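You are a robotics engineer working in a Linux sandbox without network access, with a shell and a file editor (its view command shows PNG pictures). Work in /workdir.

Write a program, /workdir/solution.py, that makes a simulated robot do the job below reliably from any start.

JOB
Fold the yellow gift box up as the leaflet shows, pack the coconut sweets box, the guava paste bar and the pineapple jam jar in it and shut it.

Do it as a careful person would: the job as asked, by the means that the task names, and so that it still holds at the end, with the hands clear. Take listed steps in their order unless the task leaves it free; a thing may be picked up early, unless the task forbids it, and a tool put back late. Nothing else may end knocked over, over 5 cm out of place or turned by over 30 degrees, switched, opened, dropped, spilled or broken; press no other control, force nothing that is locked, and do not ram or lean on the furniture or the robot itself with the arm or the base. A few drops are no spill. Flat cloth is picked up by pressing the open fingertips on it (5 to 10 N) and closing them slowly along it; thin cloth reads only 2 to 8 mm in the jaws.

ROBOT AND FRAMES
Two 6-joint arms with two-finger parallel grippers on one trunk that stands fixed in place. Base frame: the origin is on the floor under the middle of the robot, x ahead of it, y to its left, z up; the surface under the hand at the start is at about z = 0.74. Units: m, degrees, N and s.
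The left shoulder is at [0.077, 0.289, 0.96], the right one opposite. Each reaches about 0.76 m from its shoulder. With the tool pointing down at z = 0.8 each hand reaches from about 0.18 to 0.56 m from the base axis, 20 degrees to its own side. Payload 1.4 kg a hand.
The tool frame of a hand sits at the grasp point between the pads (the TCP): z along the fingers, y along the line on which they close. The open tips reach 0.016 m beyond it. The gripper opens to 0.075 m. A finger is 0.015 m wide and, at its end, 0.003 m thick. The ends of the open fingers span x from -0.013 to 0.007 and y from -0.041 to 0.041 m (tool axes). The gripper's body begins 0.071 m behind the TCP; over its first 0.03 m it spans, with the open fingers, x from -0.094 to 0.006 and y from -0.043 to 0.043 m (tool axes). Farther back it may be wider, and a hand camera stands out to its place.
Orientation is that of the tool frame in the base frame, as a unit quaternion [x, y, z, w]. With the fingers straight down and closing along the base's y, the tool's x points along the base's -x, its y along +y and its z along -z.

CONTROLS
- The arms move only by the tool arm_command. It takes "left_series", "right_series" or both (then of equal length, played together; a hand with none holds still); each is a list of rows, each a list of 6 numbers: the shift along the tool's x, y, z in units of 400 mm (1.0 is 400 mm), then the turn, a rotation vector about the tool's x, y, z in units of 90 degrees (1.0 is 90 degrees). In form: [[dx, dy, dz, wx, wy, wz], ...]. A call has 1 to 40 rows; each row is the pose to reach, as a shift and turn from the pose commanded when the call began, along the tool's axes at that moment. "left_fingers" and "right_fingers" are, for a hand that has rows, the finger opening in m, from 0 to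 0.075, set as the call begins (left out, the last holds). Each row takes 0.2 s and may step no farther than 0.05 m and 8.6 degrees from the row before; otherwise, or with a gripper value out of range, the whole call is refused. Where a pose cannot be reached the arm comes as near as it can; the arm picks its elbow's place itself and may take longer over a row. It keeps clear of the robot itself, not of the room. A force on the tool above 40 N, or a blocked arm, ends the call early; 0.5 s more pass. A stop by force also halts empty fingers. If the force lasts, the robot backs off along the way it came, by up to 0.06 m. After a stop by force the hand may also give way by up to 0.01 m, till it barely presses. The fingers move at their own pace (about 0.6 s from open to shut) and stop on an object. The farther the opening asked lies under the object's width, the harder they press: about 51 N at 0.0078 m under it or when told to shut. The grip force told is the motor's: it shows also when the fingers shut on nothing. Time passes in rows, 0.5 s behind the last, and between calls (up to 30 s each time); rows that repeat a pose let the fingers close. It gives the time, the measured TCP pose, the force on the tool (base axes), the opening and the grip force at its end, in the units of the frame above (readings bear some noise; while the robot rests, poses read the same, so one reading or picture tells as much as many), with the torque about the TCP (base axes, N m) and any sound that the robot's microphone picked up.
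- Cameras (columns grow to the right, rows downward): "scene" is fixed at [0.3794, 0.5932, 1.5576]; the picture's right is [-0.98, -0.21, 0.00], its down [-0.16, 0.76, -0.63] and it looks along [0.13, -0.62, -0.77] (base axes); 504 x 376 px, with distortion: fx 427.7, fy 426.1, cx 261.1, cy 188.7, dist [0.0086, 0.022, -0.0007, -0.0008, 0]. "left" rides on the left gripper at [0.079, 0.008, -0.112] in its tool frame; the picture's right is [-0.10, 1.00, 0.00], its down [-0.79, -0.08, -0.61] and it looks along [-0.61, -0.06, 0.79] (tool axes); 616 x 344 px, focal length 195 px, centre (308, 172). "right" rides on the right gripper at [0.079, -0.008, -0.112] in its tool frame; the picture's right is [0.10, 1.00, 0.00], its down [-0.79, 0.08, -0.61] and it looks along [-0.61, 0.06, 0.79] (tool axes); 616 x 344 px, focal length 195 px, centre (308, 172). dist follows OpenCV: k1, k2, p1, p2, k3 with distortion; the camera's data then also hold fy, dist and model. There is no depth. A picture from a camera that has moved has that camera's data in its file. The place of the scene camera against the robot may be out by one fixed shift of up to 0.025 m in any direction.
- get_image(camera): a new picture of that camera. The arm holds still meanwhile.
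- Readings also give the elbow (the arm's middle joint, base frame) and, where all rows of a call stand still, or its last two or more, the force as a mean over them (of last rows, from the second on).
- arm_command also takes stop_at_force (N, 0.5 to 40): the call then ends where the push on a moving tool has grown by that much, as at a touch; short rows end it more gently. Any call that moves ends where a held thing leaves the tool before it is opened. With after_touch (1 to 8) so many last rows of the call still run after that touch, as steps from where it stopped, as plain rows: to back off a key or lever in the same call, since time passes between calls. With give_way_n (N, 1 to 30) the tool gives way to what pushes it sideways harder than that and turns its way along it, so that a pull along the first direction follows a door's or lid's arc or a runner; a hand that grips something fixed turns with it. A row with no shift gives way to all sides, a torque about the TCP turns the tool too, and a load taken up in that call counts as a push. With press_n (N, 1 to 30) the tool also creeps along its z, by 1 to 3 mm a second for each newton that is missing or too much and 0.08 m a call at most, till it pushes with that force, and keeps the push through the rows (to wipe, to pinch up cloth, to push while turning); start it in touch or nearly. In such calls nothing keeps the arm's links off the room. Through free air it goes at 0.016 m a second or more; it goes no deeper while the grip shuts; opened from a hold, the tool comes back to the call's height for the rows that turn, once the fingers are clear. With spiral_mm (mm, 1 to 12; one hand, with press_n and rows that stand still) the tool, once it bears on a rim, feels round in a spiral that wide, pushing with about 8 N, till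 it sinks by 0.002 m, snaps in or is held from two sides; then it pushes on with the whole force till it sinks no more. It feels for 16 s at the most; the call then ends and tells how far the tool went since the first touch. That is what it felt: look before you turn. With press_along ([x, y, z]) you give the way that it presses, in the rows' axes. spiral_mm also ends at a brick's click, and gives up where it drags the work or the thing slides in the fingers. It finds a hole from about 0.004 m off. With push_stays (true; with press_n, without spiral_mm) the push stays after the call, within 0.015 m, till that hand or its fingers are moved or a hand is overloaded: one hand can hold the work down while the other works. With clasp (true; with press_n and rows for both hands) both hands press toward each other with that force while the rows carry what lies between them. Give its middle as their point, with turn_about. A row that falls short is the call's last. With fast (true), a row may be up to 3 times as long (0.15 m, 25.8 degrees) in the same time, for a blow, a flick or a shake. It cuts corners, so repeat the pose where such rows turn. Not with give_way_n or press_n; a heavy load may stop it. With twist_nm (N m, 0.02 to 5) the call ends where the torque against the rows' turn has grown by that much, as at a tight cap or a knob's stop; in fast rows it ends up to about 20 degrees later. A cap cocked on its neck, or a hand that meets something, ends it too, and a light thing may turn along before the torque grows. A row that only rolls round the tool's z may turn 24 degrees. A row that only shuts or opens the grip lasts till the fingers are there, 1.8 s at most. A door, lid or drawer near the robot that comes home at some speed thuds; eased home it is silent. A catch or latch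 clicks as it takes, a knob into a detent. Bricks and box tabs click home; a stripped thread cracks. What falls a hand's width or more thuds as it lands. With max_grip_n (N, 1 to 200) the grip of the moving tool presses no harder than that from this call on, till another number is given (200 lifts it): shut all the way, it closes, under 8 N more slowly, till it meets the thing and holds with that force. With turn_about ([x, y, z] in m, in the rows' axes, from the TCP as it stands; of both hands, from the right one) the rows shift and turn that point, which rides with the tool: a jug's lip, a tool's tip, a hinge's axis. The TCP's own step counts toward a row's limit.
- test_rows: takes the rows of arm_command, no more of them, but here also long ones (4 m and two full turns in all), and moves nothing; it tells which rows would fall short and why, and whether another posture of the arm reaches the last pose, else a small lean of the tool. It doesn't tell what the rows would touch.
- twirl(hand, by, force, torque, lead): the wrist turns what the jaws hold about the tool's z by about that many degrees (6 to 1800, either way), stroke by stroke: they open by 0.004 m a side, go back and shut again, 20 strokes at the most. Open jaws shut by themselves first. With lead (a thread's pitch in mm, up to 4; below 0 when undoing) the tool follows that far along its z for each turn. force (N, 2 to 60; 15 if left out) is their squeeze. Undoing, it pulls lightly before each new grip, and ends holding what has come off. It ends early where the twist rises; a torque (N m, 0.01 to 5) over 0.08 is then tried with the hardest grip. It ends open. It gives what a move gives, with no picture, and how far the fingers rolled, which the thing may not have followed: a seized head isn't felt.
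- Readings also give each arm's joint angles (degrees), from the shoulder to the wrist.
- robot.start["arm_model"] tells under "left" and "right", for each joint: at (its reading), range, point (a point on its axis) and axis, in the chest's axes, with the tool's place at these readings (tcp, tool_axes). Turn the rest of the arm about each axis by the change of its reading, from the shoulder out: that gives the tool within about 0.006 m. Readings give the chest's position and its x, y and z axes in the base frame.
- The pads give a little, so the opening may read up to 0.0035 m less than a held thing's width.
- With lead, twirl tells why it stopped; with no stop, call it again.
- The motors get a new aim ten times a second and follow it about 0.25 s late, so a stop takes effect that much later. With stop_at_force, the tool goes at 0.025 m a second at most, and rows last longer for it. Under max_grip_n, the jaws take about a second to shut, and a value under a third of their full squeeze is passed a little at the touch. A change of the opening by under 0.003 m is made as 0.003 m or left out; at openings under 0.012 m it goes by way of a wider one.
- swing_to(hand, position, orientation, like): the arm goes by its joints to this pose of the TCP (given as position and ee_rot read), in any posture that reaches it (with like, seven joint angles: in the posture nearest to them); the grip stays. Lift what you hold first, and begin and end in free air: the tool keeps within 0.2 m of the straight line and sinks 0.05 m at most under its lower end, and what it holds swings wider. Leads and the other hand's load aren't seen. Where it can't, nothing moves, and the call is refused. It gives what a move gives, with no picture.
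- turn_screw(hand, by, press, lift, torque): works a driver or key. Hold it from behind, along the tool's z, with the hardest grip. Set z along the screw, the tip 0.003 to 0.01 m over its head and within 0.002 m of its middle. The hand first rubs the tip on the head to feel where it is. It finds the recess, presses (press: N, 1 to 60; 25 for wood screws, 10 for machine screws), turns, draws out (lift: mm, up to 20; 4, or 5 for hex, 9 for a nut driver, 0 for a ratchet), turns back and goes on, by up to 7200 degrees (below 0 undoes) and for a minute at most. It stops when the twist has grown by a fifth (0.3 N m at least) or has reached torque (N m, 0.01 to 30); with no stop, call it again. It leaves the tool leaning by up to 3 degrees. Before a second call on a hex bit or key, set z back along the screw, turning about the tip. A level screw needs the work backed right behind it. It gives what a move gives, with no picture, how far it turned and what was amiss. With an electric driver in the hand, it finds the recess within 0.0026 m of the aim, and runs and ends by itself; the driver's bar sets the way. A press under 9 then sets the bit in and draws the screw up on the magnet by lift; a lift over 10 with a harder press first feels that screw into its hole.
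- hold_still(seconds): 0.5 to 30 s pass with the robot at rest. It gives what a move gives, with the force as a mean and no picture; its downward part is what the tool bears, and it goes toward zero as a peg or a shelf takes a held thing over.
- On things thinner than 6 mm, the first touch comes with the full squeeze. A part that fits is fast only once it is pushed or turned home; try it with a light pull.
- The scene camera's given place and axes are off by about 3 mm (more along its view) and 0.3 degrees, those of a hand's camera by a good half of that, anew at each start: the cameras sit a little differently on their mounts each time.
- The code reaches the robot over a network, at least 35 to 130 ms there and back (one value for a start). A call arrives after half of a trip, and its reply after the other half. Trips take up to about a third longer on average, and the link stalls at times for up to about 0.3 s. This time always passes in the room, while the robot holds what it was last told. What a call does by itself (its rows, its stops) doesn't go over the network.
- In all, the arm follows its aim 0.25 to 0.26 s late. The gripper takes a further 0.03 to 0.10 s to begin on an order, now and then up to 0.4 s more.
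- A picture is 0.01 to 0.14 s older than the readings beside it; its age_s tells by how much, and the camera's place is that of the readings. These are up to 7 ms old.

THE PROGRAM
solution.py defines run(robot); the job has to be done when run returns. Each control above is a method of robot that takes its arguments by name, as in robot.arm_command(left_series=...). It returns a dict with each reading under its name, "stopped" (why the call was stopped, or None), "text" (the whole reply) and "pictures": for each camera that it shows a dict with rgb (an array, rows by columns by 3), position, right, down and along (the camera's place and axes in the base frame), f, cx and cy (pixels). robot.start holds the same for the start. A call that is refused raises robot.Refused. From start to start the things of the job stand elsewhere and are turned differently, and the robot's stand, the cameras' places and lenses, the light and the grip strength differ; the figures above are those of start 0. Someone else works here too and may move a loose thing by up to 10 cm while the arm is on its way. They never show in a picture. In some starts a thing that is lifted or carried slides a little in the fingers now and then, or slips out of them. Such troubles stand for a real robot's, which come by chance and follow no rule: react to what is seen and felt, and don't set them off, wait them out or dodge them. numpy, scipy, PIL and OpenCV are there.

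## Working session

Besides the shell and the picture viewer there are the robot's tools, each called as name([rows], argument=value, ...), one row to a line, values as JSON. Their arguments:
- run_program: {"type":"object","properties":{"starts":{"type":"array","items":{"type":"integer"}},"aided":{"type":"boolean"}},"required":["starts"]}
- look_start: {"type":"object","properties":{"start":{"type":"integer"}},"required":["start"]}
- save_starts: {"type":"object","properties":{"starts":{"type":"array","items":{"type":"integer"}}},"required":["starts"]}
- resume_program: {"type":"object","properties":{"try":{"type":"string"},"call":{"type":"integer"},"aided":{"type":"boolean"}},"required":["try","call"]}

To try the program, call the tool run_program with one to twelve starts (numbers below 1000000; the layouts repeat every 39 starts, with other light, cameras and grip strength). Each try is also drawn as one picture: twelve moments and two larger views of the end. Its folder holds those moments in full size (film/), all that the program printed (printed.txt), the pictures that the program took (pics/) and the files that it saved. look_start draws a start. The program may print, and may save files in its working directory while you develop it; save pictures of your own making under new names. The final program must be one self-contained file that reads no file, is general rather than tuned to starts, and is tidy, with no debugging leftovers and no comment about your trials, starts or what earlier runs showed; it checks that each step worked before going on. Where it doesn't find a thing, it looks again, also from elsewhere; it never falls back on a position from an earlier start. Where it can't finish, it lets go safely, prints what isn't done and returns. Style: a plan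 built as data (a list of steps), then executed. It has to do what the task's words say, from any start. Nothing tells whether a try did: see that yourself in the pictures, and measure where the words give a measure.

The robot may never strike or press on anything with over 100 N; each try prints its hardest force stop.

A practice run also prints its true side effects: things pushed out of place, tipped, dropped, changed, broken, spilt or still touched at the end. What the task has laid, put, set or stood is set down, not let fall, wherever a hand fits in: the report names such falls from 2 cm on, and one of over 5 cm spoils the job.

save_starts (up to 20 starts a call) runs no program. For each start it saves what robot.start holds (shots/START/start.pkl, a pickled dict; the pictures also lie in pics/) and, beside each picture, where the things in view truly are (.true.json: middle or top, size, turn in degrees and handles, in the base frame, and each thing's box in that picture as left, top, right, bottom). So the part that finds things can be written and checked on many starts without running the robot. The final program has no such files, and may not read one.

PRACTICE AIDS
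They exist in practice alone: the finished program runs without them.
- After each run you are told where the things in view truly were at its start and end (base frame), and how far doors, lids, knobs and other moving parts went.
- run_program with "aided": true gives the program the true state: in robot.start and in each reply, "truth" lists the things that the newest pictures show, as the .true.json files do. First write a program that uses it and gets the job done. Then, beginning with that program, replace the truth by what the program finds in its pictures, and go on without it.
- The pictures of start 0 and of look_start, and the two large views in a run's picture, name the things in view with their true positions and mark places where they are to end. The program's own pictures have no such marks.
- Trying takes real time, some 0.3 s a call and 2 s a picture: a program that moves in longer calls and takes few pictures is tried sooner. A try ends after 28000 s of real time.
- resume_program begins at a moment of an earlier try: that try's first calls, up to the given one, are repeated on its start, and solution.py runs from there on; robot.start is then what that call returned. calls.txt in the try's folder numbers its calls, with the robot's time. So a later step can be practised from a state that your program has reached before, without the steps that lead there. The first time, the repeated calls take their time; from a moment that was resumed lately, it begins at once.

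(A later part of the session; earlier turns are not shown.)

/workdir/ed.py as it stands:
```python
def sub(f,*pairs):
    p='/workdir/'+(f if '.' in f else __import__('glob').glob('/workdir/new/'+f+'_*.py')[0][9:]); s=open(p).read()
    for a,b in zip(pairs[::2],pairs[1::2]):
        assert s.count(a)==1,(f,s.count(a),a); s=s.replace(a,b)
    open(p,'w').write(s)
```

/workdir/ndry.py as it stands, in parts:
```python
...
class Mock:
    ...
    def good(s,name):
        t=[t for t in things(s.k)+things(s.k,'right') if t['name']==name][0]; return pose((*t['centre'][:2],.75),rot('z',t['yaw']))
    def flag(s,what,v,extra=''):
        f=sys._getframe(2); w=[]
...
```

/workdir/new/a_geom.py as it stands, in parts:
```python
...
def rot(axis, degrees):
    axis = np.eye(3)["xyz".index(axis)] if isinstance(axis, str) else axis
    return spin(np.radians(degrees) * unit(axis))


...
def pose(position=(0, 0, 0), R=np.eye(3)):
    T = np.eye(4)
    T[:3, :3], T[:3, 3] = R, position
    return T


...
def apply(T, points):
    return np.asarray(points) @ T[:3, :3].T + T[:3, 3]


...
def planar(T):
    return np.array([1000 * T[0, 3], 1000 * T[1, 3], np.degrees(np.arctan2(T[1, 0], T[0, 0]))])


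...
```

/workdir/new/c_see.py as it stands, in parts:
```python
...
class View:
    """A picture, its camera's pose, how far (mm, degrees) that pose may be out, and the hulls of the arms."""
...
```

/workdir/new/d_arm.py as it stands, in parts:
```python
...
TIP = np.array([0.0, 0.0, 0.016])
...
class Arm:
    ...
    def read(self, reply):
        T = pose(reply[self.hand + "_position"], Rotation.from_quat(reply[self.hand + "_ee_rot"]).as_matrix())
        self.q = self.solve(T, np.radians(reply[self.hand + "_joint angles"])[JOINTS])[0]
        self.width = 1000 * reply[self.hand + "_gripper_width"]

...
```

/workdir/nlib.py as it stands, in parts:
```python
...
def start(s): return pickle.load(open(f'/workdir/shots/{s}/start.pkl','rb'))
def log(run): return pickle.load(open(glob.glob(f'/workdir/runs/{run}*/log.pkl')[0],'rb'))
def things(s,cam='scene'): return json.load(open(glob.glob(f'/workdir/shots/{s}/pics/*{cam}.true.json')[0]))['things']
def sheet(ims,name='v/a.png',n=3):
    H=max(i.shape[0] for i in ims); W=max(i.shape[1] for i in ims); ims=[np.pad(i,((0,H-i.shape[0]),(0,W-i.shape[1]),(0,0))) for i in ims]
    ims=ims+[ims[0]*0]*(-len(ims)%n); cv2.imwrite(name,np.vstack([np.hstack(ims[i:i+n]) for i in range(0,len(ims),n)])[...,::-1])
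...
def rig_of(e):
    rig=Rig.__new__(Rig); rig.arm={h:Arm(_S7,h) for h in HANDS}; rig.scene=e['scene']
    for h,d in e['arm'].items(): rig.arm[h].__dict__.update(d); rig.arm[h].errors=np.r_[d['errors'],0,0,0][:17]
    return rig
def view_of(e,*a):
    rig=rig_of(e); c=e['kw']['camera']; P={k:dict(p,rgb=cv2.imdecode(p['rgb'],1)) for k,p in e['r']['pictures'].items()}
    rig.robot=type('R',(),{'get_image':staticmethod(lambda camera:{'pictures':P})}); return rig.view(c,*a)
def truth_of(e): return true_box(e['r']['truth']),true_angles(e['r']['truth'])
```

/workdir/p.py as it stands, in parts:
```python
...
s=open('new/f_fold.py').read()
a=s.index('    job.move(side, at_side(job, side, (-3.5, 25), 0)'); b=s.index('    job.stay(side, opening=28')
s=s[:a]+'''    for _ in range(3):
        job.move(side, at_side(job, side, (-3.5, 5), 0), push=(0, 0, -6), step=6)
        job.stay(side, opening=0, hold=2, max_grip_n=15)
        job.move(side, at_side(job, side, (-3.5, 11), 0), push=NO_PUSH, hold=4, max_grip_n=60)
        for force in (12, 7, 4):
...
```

resume_program(try="076_start10", call=378, aided=true)

```text
start 10: the program ran to its end; ended at 840 s after 175 calls; force stops 0; side effects: coconut sweets box was let fall 3 cm into its place; picture: runs/077_start10/film.png
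truly, at the start (base frame, m): yellow gift box middle [0.411, 0.068, 0.741], turned -86.0 degrees; coconut sweets box middle [0.607, -0.214, 0.765], turned -85.0 degrees; yellow gift box inside top [0.415, 0.068, 0.743], turned -86.0 degrees; guava paste bar middle [0.522, -0.217, 0.762], turned -85.0 degrees; pineapple jam jar middle [0.44, -0.219, 0.769], turned -88.0 degrees; yellow gift box front wall middle [0.329, 0.062, 0.741], turned to 0.0 degrees (shut 90.0, open 0.0); yellow gift box left front ear middle [0.322, 0.181, 0.741], turned to -0.0 degrees (shut 90.0, open 0.0); yellow gift box right front ear middle [0.339, -0.057, 0.741], turned to -0.0 degrees (shut 90.0, open 0.0); yellow gift box left outer wall middle [0.402, 0.192, 0.741], turned to -0.0 degrees (shut 90.0, open 0.0); yellow gift box right outer wall middle [0.419, -0.056, 0.741], turned to -0.0 degrees (shut 90.0, open 0.0); yellow gift box left wall top middle [0.4, 0.22, 0.741], turned to 0.0 degrees (shut 90.0, open 0.0); yellow gift box back wall middle [0.493, 0.074, 0.741], turned to -0.0 degrees (shut 90.0, open 0.0); yellow gift box right wall top middle [0.421, -0.085, 0.741], turned to 0.0 degrees (shut 90.0, open 0.0); yellow gift box left inner wall middle [0.398, 0.249, 0.741], turned to 0.0 degrees (shut 90.0, open 0.0); yellow gift box left back ear middle [0.483, 0.193, 0.741], turned to 0.0 degrees (shut 90.0, open 0.0); yellow gift box right inner wall middle [0.423, -0.113, 0.741], turned to 0.0 degrees (shut 90.0, open 0.0)
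truly, at the end (base frame, m): pineapple jam jar middle [0.438, -0.218, 0.769], turned -88.0 degrees; yellow gift box left wall top middle [0.335, 0.201, 0.793], turned to 80.7 degrees (shut 90.0, open 0.0); yellow gift box left outer wall middle [0.333, 0.203, 0.767], turned to 89.5 degrees (shut 90.0, open 0.0); yellow gift box left inner wall middle [0.338, 0.198, 0.769], turned to 98.4 degrees (shut 90.0, open 0.0); sweets board middle [0.522, -0.217, 0.745], turned -88.0 degrees; yellow gift box lid middle [0.403, 0.134, 0.79], turned to 90.9 degrees (shut 90.0, open 0.0); yellow gift box back wall middle [0.442, 0.174, 0.767], turned to 91.5 degrees (shut 90.0, open 0.0); yellow gift box front wall middle [0.363, 0.093, 0.767], turned to 89.0 degrees (shut 90.0, open 0.0); yellow gift box right wall top middle [0.471, 0.067, 0.793], turned to 81.6 degrees (shut 90.0, open 0.0); yellow gift box right lid wing middle [0.465, 0.072, 0.772], turned to 88.8 degrees (shut 90.0, open 0.0); yellow gift box right outer wall middle [0.473, 0.065, 0.767], turned to 89.5 degrees (shut 90.0, open 0.0); yellow gift box right inner wall middle [0.468, 0.07, 0.768], turned to 97.5 degrees (shut 90.0, open 0.0)
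truly, parts that move: yellow gift box front wall turns from 90 (shut) to 0 (open) degrees: 0 at the start, 0 to 89.8 on the way, 89 at the end; yellow gift box left front ear turns from 90 (shut) to 0 (open) degrees: -0 at the start, -0 to 93.1 on the way, 89.5 at the end; yellow gift box right front ear turns from 90 (shut) to 0 (open) degrees: -0 at the start, -0 to 90.5 on the way, 89.5 at the end; yellow gift box left outer wall turns from 90 (shut) to 0 (open) degrees: -0 at the start, -0 to 90.5 on the way, 89.5 at the end; yellow gift box right outer wall turns from 90 (shut) to 0 (open) degrees: -0 at the start, -0 to 90.5 on the way, 89.5 at the end; yellow gift box left wall top turns from 90 (shut) to 0 (open) degrees: 0 at the start, 0 to 98.4 on the way, 80.7 at the end; yellow gift box back wall turns from 90 (shut) to 0 (open) degrees: -0 at the start, -0 to 91.5 on the way, 91.5 at the end; yellow gift box right wall top turns from 90 (shut) to 0 (open) degrees: 0 at the start, 0 to 98.8 on the way, 81.6 at the end
  ! 393 stopped in row 24 (right hand): the held thing lef [('pack', 1082)]
13 ok n401 t591 (401,46,25) 
14 ok n413 t614 (402,47,25) 
  ! 419 stopped in row 7 (right hand): the held thing left [('pack', 1082)]
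15 ok n427 t639 (402,47,25) 
16 ok n455 t680 (388,27,0) Rw87
17 ok n482 t725 (389,27,0) Lw84
18 ok n514 t783 (416,120,-9) tuck52
  look 553 [-2.  3.  1.] lid7
19 ok n553 t840 (403,134,45) lid91
```

View /workdir/runs/077_start10/film.png

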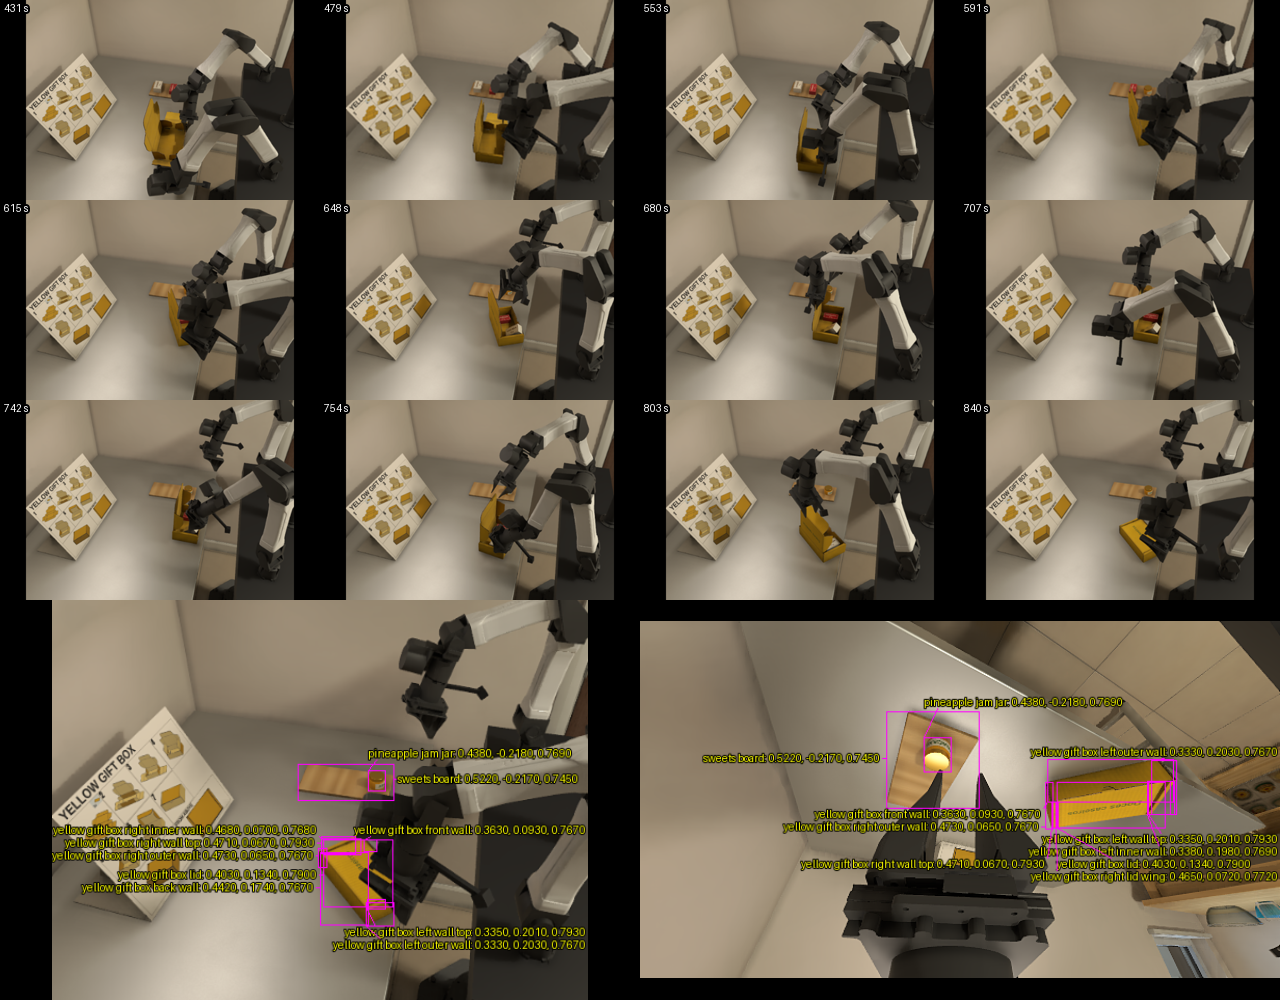

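```bash
cd /workdir && python3 - <<'P'
from ed import sub
sub('z',"return pose((*t['centre'][:2],.75),rot('z',t['yaw']))\ndef freeze","return s.gauge@pose((*t['centre'][:2],.75),rot('z',t['yaw']))\ndef freeze")
from nlib import *
L=log('077')
print(planar(L[0]['gauge']), L[0]['gauge']@[.5,-.2,.75,1])
for e in L:
    if 386<=e['n']<=427 and e['name']!='get_image':
        rig=rig_of(e); a=rig.arm['right']; a.read(e['r']); p=apply(inv(e['gauge'])@a.pose(),TIP)*1000
        g=[(t['name'][:4],np.round(np.array(t['centre'])*1000).tolist(),t.get('tilt')) for t in e['r']['truth'] if t['name'] in('coconut sweets box','guava paste bar','pineapple jam jar')]
        print(e['n'],e['where'][-1],p.round(),'w%.1f'%a.width,e['r']['right_grip_force'],g,(e['r']['stopped'] or '')[:80])
P
```

```text
[12.28  0.63 -0.26] [ 0.51 -0.2   0.75  1.  ]
386 ('prepare', 1199) [ 319. -230.  931.] w0.0 0.1 [('coco', [607.0, -214.0, 765.0], 0), ('guav', [522.0, -217.0, 762.0], 0), ('pine', [440.0, -219.0, 769.0], 0)] 
387 ('prepare', 1199) [ 319. -230.  930.] w0.0 0.0 [('coco', [607.0, -214.0, 765.0], 0), ('guav', [522.0, -217.0, 762.0], 0), ('pine', [440.0, -219.0, 769.0], 0)] 
388 ('prepare', 1199) [ 318. -230.  930.] w0.0 0.0 [('coco', [607.0, -214.0, 765.0], 0), ('guav', [522.0, -217.0, 762.0], 0), ('pine', [440.0, -219.0, 769.0], 0)] 
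389 ('pack', 1076) [ 594. -213.  856.] w72.3 0.1 [('coco', [607.0, -214.0, 765.0], 0), ('guav', [522.0, -217.0, 762.0], 0), ('pine', [440.0, -219.0, 769.0], 0)] 
390 ('pack', 1077) [ 592. -211.  809.] w72.3 0.0 [('coco', [607.0, -214.0, 765.0], 0), ('guav', [522.0, -217.0, 762.0], 0), ('pine', [440.0, -219.0, 769.0], 0)] 
391 ('pack', 1078) [ 594. -211.  768.] w72.3 0.0 [('coco', [607.0, -214.0, 765.0], 0), ('guav', [522.0, -217.0, 762.0], 0), ('pine', [440.0, -219.0, 769.0], 0)] 
392 ('pack', 1079) [ 599. -210.  768.] w44.1 12.1 [('coco', [602.0, -214.0, 765.0], 0), ('guav', [522.0, -217.0, 762.0], 0), ('pine', [440.0, -219.0, 769.0], 0)] 
393 ('pack', 1082) [385.  97. 815.] w34.2 0.1 [('coco', [375.0, 88.0, 779.0], 45), ('guav', [522.0, -217.0, 762.0], 0), ('pine', [440.0, -219.0, 769.0], 0)] stopped in row 24 (right hand): the held thing left the tool; the commanded pose
394 ('pack', 1082) [384.  97. 815.] w22.2 0.1 [('coco', [375.0, 88.0, 779.0], 45), ('guav', [522.0, -217.0, 762.0], 0), ('pine', [440.0, -219.0, 769.0], 0)] 
395 ('pack', 1082) [388.  96. 818.] w0.0 26.4 [('coco', [375.0, 88.0, 779.0], 45), ('guav', [522.0, -217.0, 762.0], 0), ('pine', [440.0, -219.0, 769.0], 0)] 
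396 ('pack', 1083) [400. 105. 767.] w0.0 26.1 [('coco', [365.0, 83.0, 780.0], 48), ('guav', [522.0, -217.0, 762.0], 0), ('pine', [440.0, -219.0, 769.0], 0)] 
397 ('pack', 1084) [400. 104. 765.] w47.7 0.1 [('coco', [363.0, 81.0, 779.0], 47), ('guav', [522.0, -217.0, 762.0], 0), ('pine', [440.0, -219.0, 769.0], 0)] 
398 ('pack', 1085) [368.  90. 838.] w47.7 0.0 [('coco', [361.0, 81.0, 780.0], 48), ('guav', [522.0, -217.0, 762.0], 0), ('pine', [440.0, -219.0, 769.0], 0)] 
402 ('prepare', 1199) [ 318. -228.  931.] w47.7 0.1 [('coco', [361.0, 81.0, 780.0], 48), ('guav', [522.0, -217.0, 762.0], 0), ('pine', [440.0, -219.0, 769.0], 0)] 
403 ('pack', 1076) [ 510. -216.  849.] w71.7 0.0 [('coco', [361.0, 81.0, 780.0], 48), ('guav', [522.0, -217.0, 762.0], 0), ('pine', [440.0, -219.0, 769.0], 0)] 
404 ('pack', 1077) [ 507. -215.  803.] w71.7 0.1 [('coco', [361.0, 81.0, 780.0], 48), ('guav', [522.0, -217.0, 762.0], 0), ('pine', [440.0, -219.0, 769.0], 0)] 
405 ('pack', 1078) [ 509. -214.  761.] w71.7 0.0 [('coco', [361.0, 81.0, 780.0], 48), ('guav', [522.0, -217.0, 762.0], 0), ('pine', [440.0, -219.0, 769.0], 0)] 
406 ('pack', 1079) [ 513. -212.  761.] w38.7 0.0 [('coco', [361.0, 81.0, 780.0], 48), ('guav', [517.0, -217.0, 762.0], 0), ('pine', [440.0, -219.0, 769.0], 0)] 
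407 ('pack', 1082) [410.  -4. 806.] w36.0 5.1 [('coco', [361.0, 81.0, 780.0], 48), ('guav', [406.0, -7.0, 801.0], 9), ('pine', [440.0, -219.0, 769.0], 0)] 
408 ('pack', 1083) [426.   5. 760.] w35.7 4.9 [('coco', [362.0, 81.0, 780.0], 48), ('guav', [424.0, 2.0, 755.0], 0), ('pine', [440.0, -219.0, 769.0], 0)] 
409 ('pack', 1084) [426.   5. 753.] w41.7 0.1 [('coco', [362.0, 81.0, 780.0], 48), ('guav', [425.0, 1.0, 755.0], 0), ('pine', [440.0, -219.0, 769.0], 0)] 
410 ('pack', 1085) [401.  -7. 834.] w41.7 0.2 [('coco', [362.0, 81.0, 780.0], 48), ('guav', [425.0, 1.0, 755.0], 0), ('pine', [440.0, -219.0, 769.0], 0)] 
414 ('prepare', 1199) [ 318. -230.  931.] w41.7 0.1 [('coco', [362.0, 81.0, 780.0], 48), ('guav', [425.0, 1.0, 755.0], 0), ('pine', [440.0, -219.0, 769.0], 0)] 
415 ('pack', 1076) [ 427. -218.  859.] w71.7 0.0 [('coco', [362.0, 81.0, 780.0], 48), ('guav', [425.0, 1.0, 755.0], 0), ('pine', [440.0, -219.0, 769.0], 0)] 
416 ('pack', 1077) [ 425. -217.  813.] w71.7 0.0 [('coco', [362.0, 81.0, 780.0], 48), ('guav', [425.0, 1.0, 755.0], 0), ('pine', [440.0, -219.0, 769.0], 0)] 
417 ('pack', 1078) [ 426. -218.  769.] w71.7 0.1 [('coco', [362.0, 81.0, 780.0], 48), ('guav', [425.0, 1.0, 755.0], 0), ('pine', [440.0, -219.0, 769.0], 0)] 
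418 ('pack', 1079) [ 429. -218.  771.] w42.6 8.6 [('coco', [362.0, 81.0, 780.0], 48), ('guav', [425.0, 1.0, 755.0], 0), ('pine', [432.0, -220.0, 769.0], 0)] 
419 ('pack', 1082) [ 420. -177.  860.] w22.8 0.1 [('coco', [362.0, 81.0, 780.0], 48), ('guav', [425.0, 1.0, 755.0], 0), ('pine', [438.0, -218.0, 769.0], 0)] stopped in row 7 (right hand): the held thing left the tool; the commanded pose 
420 ('pack', 1082) [ 420. -178.  860.] w10.8 0.1 [('coco', [362.0, 81.0, 780.0], 48), ('guav', [425.0, 1.0, 755.0], 0), ('pine', [438.0, -218.0, 769.0], 0)] 
421 ('pack', 1082) [398.  45. 819.] w0.0 11.9 [('coco', [362.0, 81.0, 780.0], 48), ('guav', [425.0, 1.0, 755.0], 0), ('pine', [438.0, -218.0, 769.0], 0)] 
422 ('pack', 1083) [408.  50. 762.] w0.0 11.8 [('coco', [362.0, 81.0, 780.0], 48), ('guav', [425.0, 1.0, 755.0], 0), ('pine', [438.0, -218.0, 769.0], 0)] 
423 ('pack', 1084) [409.  50. 763.] w48.6 0.1 [('coco', [356.0, 92.0, 782.0], 44), ('guav', [425.0, 1.0, 755.0], 0), ('pine', [438.0, -218.0, 769.0], 0)] 
424 ('pack', 1085) [386.  38. 843.] w48.6 0.0 [('coco', [356.0, 92.0, 782.0], 44), ('guav', [425.0, 1.0, 755.0], 0), ('pine', [438.0, -218.0, 769.0], 0)] 
```

```bash
cd /workdir; python3 - <<'P'
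from nlib import *
L=log('077')
for e in L:
    if e['n'] in (392,393,418,419): print(e['n'],e['r']['text'][:900],'\n')
print([t for t in things(10) if t['name'] in ('coconut sweets box','guava paste bar','pineapple jam jar','sweets board','yellow gift box inside')])
P
ls runs/077_start10/ runs/077_start10/film
```

```text
392 t: 577.6
left_position: [0.2818, 0.3432, 0.951]
left_ee_rot: [0.159, 0.985, -0.017, 0.059]
left_wrist_force: [-0.2, -0.1, -0.4]
left_mean force: [-0.2, -0.09, -0.91]
left_ft_torque: [-0.02, -0.06, -0.04]
left_gripper_width: 0.0375
left_grip_force: 0.0
left_joint angles: [-8.9, -6.6, 0.0, 116.5, 64.3, 86.0, -27.0]
left_elbow: [0.0502, 0.2979, 1.222]
right_position: [0.6025, -0.2113, 0.7807]
right_ee_rot: [0.744, -0.566, -0.174, -0.309]
right_wrist_force: [-1.5, 0.5, 0.8]
right_mean force: [-2.73, 0.0, 0.54]
right_ft_torque: [-0.02, -0.02, 0.0]
right_gripper_width: 0.0441
right_grip_force: 12.1
right_joint angles: [1.3, 65.6, 0.0, 52.8, 53.6, 49.1, -101.2]
right_elbow: [0.3202, -0.2937, 1.0689]
right joints allow a turn about the tool's z of: [30.0, -10.0]
chest position: [0.0001, 0.0001, 0.96]
chest axes: [[1.0, 0.0, 0.0], [0.0, 1.0, 0.0], [0.0, 0.0, 1.0]] 

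393 t: 583.2
left_position: [0.2822, 0.3434, 0.9519]
left_ee_rot: [0.158, 0.985, -0.018, 0.06]
left_wrist_force: [0.8, 0.3, -1.2]
left_mean force: [0.28, -0.27, -0.85]
left_ft_torque: [-0.01, 0.0, -0.01]
left_gripper_width: 0.0375
left_grip_force: 0.1
left_joint angles: [-8.9, -6.7, 0.0, 116.4, 64.3, 86.0, -27.0]
left_elbow: [0.0502, 0.2979, 1.222]
right_position: [0.3792, 0.0921, 0.8266]
right_ee_rot: [-0.242, 0.912, 0.051, 0.327]
right_wrist_force: [-0.8, -0.8, 0.0]
right_mean force: [-1.41, -1.73, -0.05]
right_ft_torque: [0.01, 0.0, 0.0]
right_gripper_width: 0.0342
right_grip_force: 0.1
right_joint angles: [55.5, 38.5, 0.0, 94.1, 13.2, 109.2, 19.8]
right_elbow: [0.1641, -0.1481, 1.1669]
right joints allow a turn about the tool's z of: [100.0, -140.0]
chest position: [0.0001, 0.0001, 0.96]
chest axes: [[1.0, 0.0, 0.0], [0.0, 1.0, 0.0], [0.0, 0.0, 1.0]]
stopped in row 24 (right hand): the h 

418 t: 627.0
left_position: [0.2823, 0.3431, 0.9518]
left_ee_rot: [0.159, 0.985, -0.017, 0.06]
left_wrist_force: [-1.2, 0.2, 0.0]
left_mean force: [-0.18, 0.08, 0.12]
left_ft_torque: [0.02, -0.02, 0.03]
left_gripper_width: 0.0375
left_grip_force: 0.1
left_joint angles: [-8.9, -6.6, 0.0, 116.4, 64.3, 85.9, -27.1]
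left_elbow: [0.0502, 0.2979, 1.222]
right_position: [0.4352, -0.2218, 0.7821]
right_ee_rot: [0.708, -0.618, -0.243, -0.24]
right_wrist_force: [-1.8, -0.1, 1.3]
right_mean force: [-1.65, 0.14, 0.46]
right_ft_torque: [-0.02, -0.01, -0.03]
right_gripper_width: 0.0426
right_grip_force: 8.6
right_joint angles: [0.8, 38.2, 0.0, 103.7, 41.0, 50.2, -98.0]
right_elbow: [0.2429, -0.2969, 1.167]
right joints allow a turn about the tool's z of: [220.0, -10.0]
chest position: [0.0001, 0.0001, 0.96]
chest axes: [[1.0, 0.0, 0.0], [0.0, 1.0, 0.0], [0.0, 0.0, 1.0]] 

419 t: 629.3
left_position: [0.2823, 0.3431, 0.9518]
left_ee_rot: [0.159, 0.985, -0.017, 0.06]
left_wrist_force: [-0.5, -1.6, 0.7]
left_ft_torque: [0.0, -0.01, 0.02]
left_gripper_width: 0.0375
left_grip_force: 0.0
left_joint angles: [-8.9, -6.6, 0.0, 116.4, 64.3, 85.9, -27.1]
left_elbow: [0.0502, 0.2979, 1.222]
right_position: [0.4245, -0.1842, 0.8712]
right_ee_rot: [-0.657, 0.673, 0.221, 0.257]
right_wrist_force: [2.5, 0.3, -1.0]
right_ft_torque: [0.01, 0.02, 0.03]
right_gripper_width: 0.0228
right_grip_force: 0.1
right_joint angles: [7.1, 21.4, 0.0, 107.1, 41.7, 51.5, -78.1]
right_elbow: [0.176, -0.2861, 1.2059]
right joints allow a turn about the tool's z of: [200.0, -30.0]
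chest position: [0.0001, 0.0001, 0.96]
chest axes: [[1.0, 0.0, 0.0], [0.0, 1.0, 0.0], [0.0, 0.0, 1.0]]
stopped in row 7 (right hand): the held thing left the tool; the commanded pose is now the measured one 

[{'name': 'coconut sweets box', 'centre': [0.607, -0.214, 0.765], 'size': [0.072, 0.042, 0.03], 'yaw': -85.0, 'tilt': 0, 'foot_top_z': [0.75, 0.78], 'box': [240, 151, 258, 175]}, {'name': 'yellow gift box inside', 'top': [0.415, 0.068, 0.743], 'size': [0.152, 0.086], 'yaw': -86.0}, {'name': 'guava paste bar', 'centre': [0.522, -0.217, 0.762], 'size': [0.072, 0.036, 0.024], 'yaw': -85.0, 'tilt': 0, 'foot_top_z': [0.75, 0.774], 'box': [269, 157, 284, 179]}, {'name': 'pineapple jam jar', 'centre': [0.44, -0.219, 0.769], 'size': [0.043, 0.043, 0.039], 'yaw': -88.0, 'tilt': 0, 'foot_top_z': [0.75, 0.789], 'box': [296, 163, 312, 177]}]
runs/077_start10/:
calls.txt
film
film.png
log.pkl
marks.pkl
pics
printed.txt
solution.py

runs/077_start10/film:
00_431s.png
01_479s.png
02_553s.png
03_591s.png
04_615s.png
05_648s.png
06_680s.png
07_707s.png
08_742s.png
09_754s.png
10_803s.png
11_840s.png
```

```bash
cd /workdir && python3 - <<'P'
from nlib import *
ims=[]
for s in range(0,39,2):
    st=start(s); T=[t for t in things(s,'right') if t['name'] in ('coconut sweets box','guava paste bar','pineapple jam jar','sweets board')]
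    b=np.array([t['box'] for t in T]); c=((b[:,:2].min(0)+b[:,2:].max(0))/2).astype(int)
    im=np.pad(st['pictures']['right']['rgb'],((100,100),(100,100),(0,0)))[c[1]+100-85:c[1]+100+85,c[0]+100-75:c[0]+100+75]
    ims.append(cv2.resize(im,None,fx=1.7,fy=1.7,interpolation=cv2.INTER_CUBIC))
sheet(ims,n=5)
P
./nmk "last=15,run='076_start10',first=13"
```

```text
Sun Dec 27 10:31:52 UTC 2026
resume 076_start10 378
```

View /workdir/v/a.png

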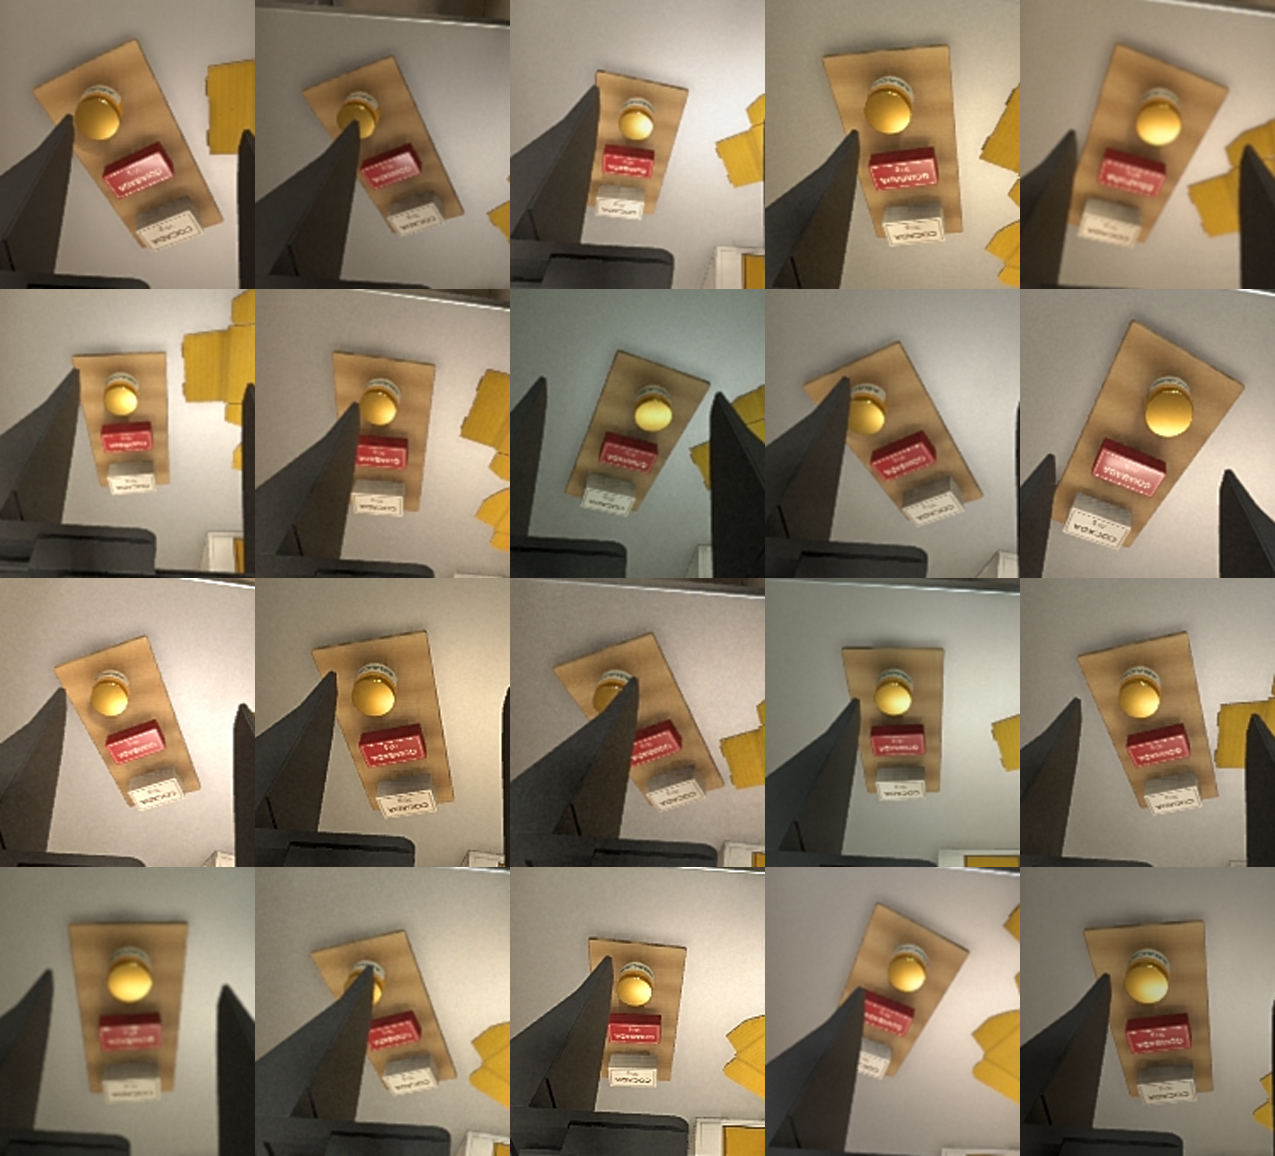

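resume_program(try="076_start10", call=378, aided=true)

```text
start 10: the program ran to its end; ended at 636 s after 45 calls; force stops 0; side effects: none; picture: runs/078_start10/film.png
truly, at the start (base frame, m): yellow gift box middle [0.411, 0.068, 0.741], turned -86.0 degrees; coconut sweets box middle [0.607, -0.214, 0.765], turned -85.0 degrees; yellow gift box inside top [0.415, 0.068, 0.743], turned -86.0 degrees; guava paste bar middle [0.522, -0.217, 0.762], turned -85.0 degrees; pineapple jam jar middle [0.44, -0.219, 0.769], turned -88.0 degrees; yellow gift box front wall middle [0.329, 0.062, 0.741], turned to 0.0 degrees (shut 90.0, open 0.0); yellow gift box left front ear middle [0.322, 0.181, 0.741], turned to -0.0 degrees (shut 90.0, open 0.0); yellow gift box right front ear middle [0.339, -0.057, 0.741], turned to -0.0 degrees (shut 90.0, open 0.0); yellow gift box left outer wall middle [0.402, 0.192, 0.741], turned to -0.0 degrees (shut 90.0, open 0.0); yellow gift box right outer wall middle [0.419, -0.056, 0.741], turned to -0.0 degrees (shut 90.0, open 0.0); yellow gift box left wall top middle [0.4, 0.22, 0.741], turned to 0.0 degrees (shut 90.0, open 0.0); yellow gift box back wall middle [0.493, 0.074, 0.741], turned to -0.0 degrees (shut 90.0, open 0.0); yellow gift box right wall top middle [0.421, -0.085, 0.741], turned to 0.0 degrees (shut 90.0, open 0.0); yellow gift box left inner wall middle [0.398, 0.249, 0.741], turned to 0.0 degrees (shut 90.0, open 0.0); yellow gift box left back ear middle [0.483, 0.193, 0.741], turned to 0.0 degrees (shut 90.0, open 0.0); yellow gift box right inner wall middle [0.423, -0.113, 0.741], turned to 0.0 degrees (shut 90.0, open 0.0)
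truly, at the end (base frame, m): yellow gift box middle [0.416, 0.055, 0.741], turned -67.0 degrees; coconut sweets box middle [0.394, 0.098, 0.758], turned -156.0 degrees; yellow gift box inside top [0.419, 0.056, 0.743], turned -67.0 degrees; guava paste bar middle [0.439, 0.01, 0.755], turned -156.0 degrees; pineapple jam jar middle [0.424, 0.056, 0.762], turned -150.0 degrees; yellow gift box lid middle [0.468, 0.078, 0.847], turned to 0.7 degrees (shut 90.0, open 0.0); yellow gift box front wall middle [0.364, 0.032, 0.767], turned to 89.6 degrees (shut 90.0, open 0.0); yellow gift box tuck flap middle [0.468, 0.077, 0.924], turned to 1.0 degrees (shut 90.0, open 0.0); yellow gift box right wall top middle [0.454, -0.032, 0.793], turned to 81.5 degrees (shut 90.0, open 0.0); yellow gift box left wall top middle [0.378, 0.142, 0.793], turned to 80.4 degrees (shut 90.0, open 0.0); yellow gift box back wall middle [0.468, 0.077, 0.767], turned to 89.4 degrees (shut 90.0, open 0.0); yellow gift box right inner wall middle [0.452, -0.029, 0.768], turned to 97.6 degrees (shut 90.0, open 0.0); yellow gift box left inner wall middle [0.379, 0.139, 0.769], turned to 98.7 degrees (shut 90.0, open 0.0); yellow gift box right outer wall middle [0.455, -0.035, 0.767], turned to 89.5 degrees (shut 90.0, open 0.0); yellow gift box left outer wall middle [0.376, 0.145, 0.767], turned to 89.5 degrees (shut 90.0, open 0.0); yellow gift box right lid wing middle [0.51, -0.019, 0.849], turned to 0.1 degrees (shut 90.0, open 0.0)
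truly, parts that move: yellow gift box front wall turns from 90 (shut) to 0 (open) degrees: 0 at the start, 0 to 89.6 on the way, 89.6 at the end; yellow gift box left front ear turns from 90 (shut) to 0 (open) degrees: -0 at the start, -0 to -0 on the way, -0 at the end; yellow gift box right front ear turns from 90 (shut) to 0 (open) degrees: -0 at the start, -0 to 89.5 on the way, 89.5 at the end; yellow gift box left outer wall turns from 90 (shut) to 0 (open) degrees: -0 at the start, -0 to 89.5 on the way, 89.5 at the end; yellow gift box right outer wall turns from 90 (shut) to 0 (open) degrees: -0 at the start, -0 to 89.5 on the way, 89.5 at the end; yellow gift box left wall top turns from 90 (shut) to 0 (open) degrees: 0 at the start, 0 to 80.4 on the way, 80.4 at the end; yellow gift box back wall turns from 90 (shut) to 0 (open) degrees: -0 at the start, -0 to 89.4 on the way, 89.4 at the end; yellow gift box right wall top turns from 90 (shut) to 0 (open) degrees: 0 at the start, 0 to 81.5 on the way, 81.5 at the end
13 ok n399 t589 (416,54,23) 
14 ok n411 t612 (416,54,23) 
15 ok n423 t636 (416,54,23)
```

```bash
cd /workdir && cat > tg.py <<'P'
"""goods trace: python3 tg.py RUN lo hi"""
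from nlib import *
L=log(sys.argv[1]); lo,hi=map(int,sys.argv[2:4]); last={}
for e in L:
    if lo<=e['n']<=hi and e['name']!='get_image' and e['where'] and e['where'][-1][0]!='prepare':
        rig=rig_of(e); a=rig.arm['right']; a.read(e['r']); p=apply(inv(e['gauge'])@a.pose(),TIP)*1000
        g={t['name'][:4]:(*np.round(np.array(t['centre'])*1000).astype(int).tolist(),int(t['yaw']),t.get('tilt')) for t in e['r']['truth'] if t['name'] in('coconut sweets box','guava paste bar','pineapple jam jar')}
        ch={k:v for k,v in g.items() if last.get(k)!=v}; last.update(g)
        print(e['n'],'%s:%d'%e['where'][-1],'(%d,%d,%d)'%tuple(p.round()),'w%.1f f%.0f'%(a.width,e['r']['right_grip_force']),*['%s%s'%kv for kv in ch.items()],(e['r']['stopped'] or '')[11:60])
P
python3 tg.py 078 386 430
```

```text
389 pack:1076 (607,-214,858) w72.3 f0 coco(607, -214, 765, -85, 0) guav(522, -217, 762, -85, 0) pine(440, -219, 769, -88, 0) 
390 pack:1077 (602,-214,802) w72.3 f0 
391 pack:1078 (606,-214,768) w72.3 f0 
392 pack:1079 (608,-215,770) w44.1 f8 coco(611, -213, 765, -85, 0) 
393 pack:1082 (381,92,812) w43.2 f3 coco(380, 91, 804, -156, 13) 
394 pack:1083 (394,101,762) w42.0 f6 coco(394, 98, 758, -156, 0) 
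395 pack:1084 (396,103,761) w48.0 f0 
396 pack:1085 (369,91,838) w48.0 f0 
401 pack:1076 (520,-217,850) w72.0 f0 
402 pack:1077 (519,-216,803) w72.0 f0 
403 pack:1078 (521,-217,761) w72.0 f0 
404 pack:1079 (523,-217,761) w37.8 f0 guav(525, -216, 762, -85, 0) 
405 pack:1082 (421,5,806) w36.0 f5 guav(421, 3, 803, -154, 6) 
406 pack:1083 (438,12,757) w36.0 f5 guav(439, 10, 755, -156, 0) 
407 pack:1084 (439,13,755) w42.0 f0 
408 pack:1085 (412,1,833) w42.0 f0 
413 pack:1076 (438,-219,859) w72.0 f0 
414 pack:1077 (437,-219,814) w72.0 f0 
415 pack:1078 (437,-218,770) w72.0 f0 
416 pack:1079 (439,-217,770) w42.3 f14 pine(442, -219, 770, -88, 0) 
417 pack:1082 (409,49,814) w42.0 f12 pine(407, 47, 808, -149, 3) 
418 pack:1083 (425,59,768) w42.0 f12 pine(424, 56, 763, -150, 0) 
419 pack:1084 (425,58,766) w49.2 f0 pine(424, 56, 762, -150, 0) 
420 pack:1085 (398,48,843) w49.2 f0 
```

```bash
cd /workdir && python3 - <<'P'
from nlib import *
S={}
for s in range(39):
    st=start(s); rgb=st['pictures']['right']['rgb'].astype(np.float32); lg=np.log(cv2.GaussianBlur(rgb,(0,0),1)+8)
    ch=np.stack([lg[...,0]-lg[...,1],lg[...,2]-lg[...,1]],-1)
    grey=(np.abs(ch).max(-1)<.35)&(rgb.mean(-1)>70); wb=np.median(ch[grey],0); S.setdefault('wb',[]).append(wb)
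    for t in things(s,'right'):
        if t['name'] in ('coconut sweets box','guava paste bar','pineapple jam jar'):
            l,tp,r,b=t['box']; x=(l+r)//2; y=int(tp+.62*(b-tp)); p=(ch[y-3:y+4,x-5:x+6]-wb).reshape(-1,2)
            if rgb[y-3:y+4,x-8:x+9].max(-1).min()>60: S.setdefault(t['name'],[]).append(np.median(p,0))
            if 'guava' in t['name']: S.setdefault('wood',[]).append(ch[y,r+4]-wb)
    k=View(st['pictures']['right'],np.eye(4),(1,1),[]).card; S.setdefault('card',[]).append(np.median(ch[k],0)-wb)
for k,v in S.items(): print(k,len(v),np.percentile(v,[0,10,50,90,100],axis=0).T.round(2).tolist())
ims=[]
for r,n in (('078',None),):
    L=log(r)
    for e in L:
        if e['name']=='get_image' and e['kw']['camera']=='right': ims.append(cv2.imdecode(e['r']['pictures']['right']['rgb'],1))
print(len(ims)); sheet(ims[-4:],n=2)
P
```

```text
wb 39 [[-0.01, 0.05, 0.09, 0.12, 0.13], [-0.19, -0.17, -0.15, -0.12, -0.09]]
coconut sweets box 39 [[-0.06, -0.01, 0.01, 0.02, 0.03], [-0.06, -0.04, -0.02, -0.01, -0.0]]
guava paste bar 39 [[0.22, 0.36, 0.53, 0.6, 0.73], [-0.03, -0.02, -0.0, 0.03, 0.07]]
wood 39 [[0.12, 0.14, 0.16, 0.19, 0.21], [-0.32, -0.3, -0.26, -0.22, -0.12]]
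pineapple jam jar 34 [[-0.01, 0.01, 0.14, 0.2, 0.21], [-0.81, -0.77, -0.65, -0.4, -0.29]]
card 39 [[0.15, 0.16, 0.17, 0.18, 0.18], [-0.97, -0.95, -0.94, -0.92, -0.92]]
4
```

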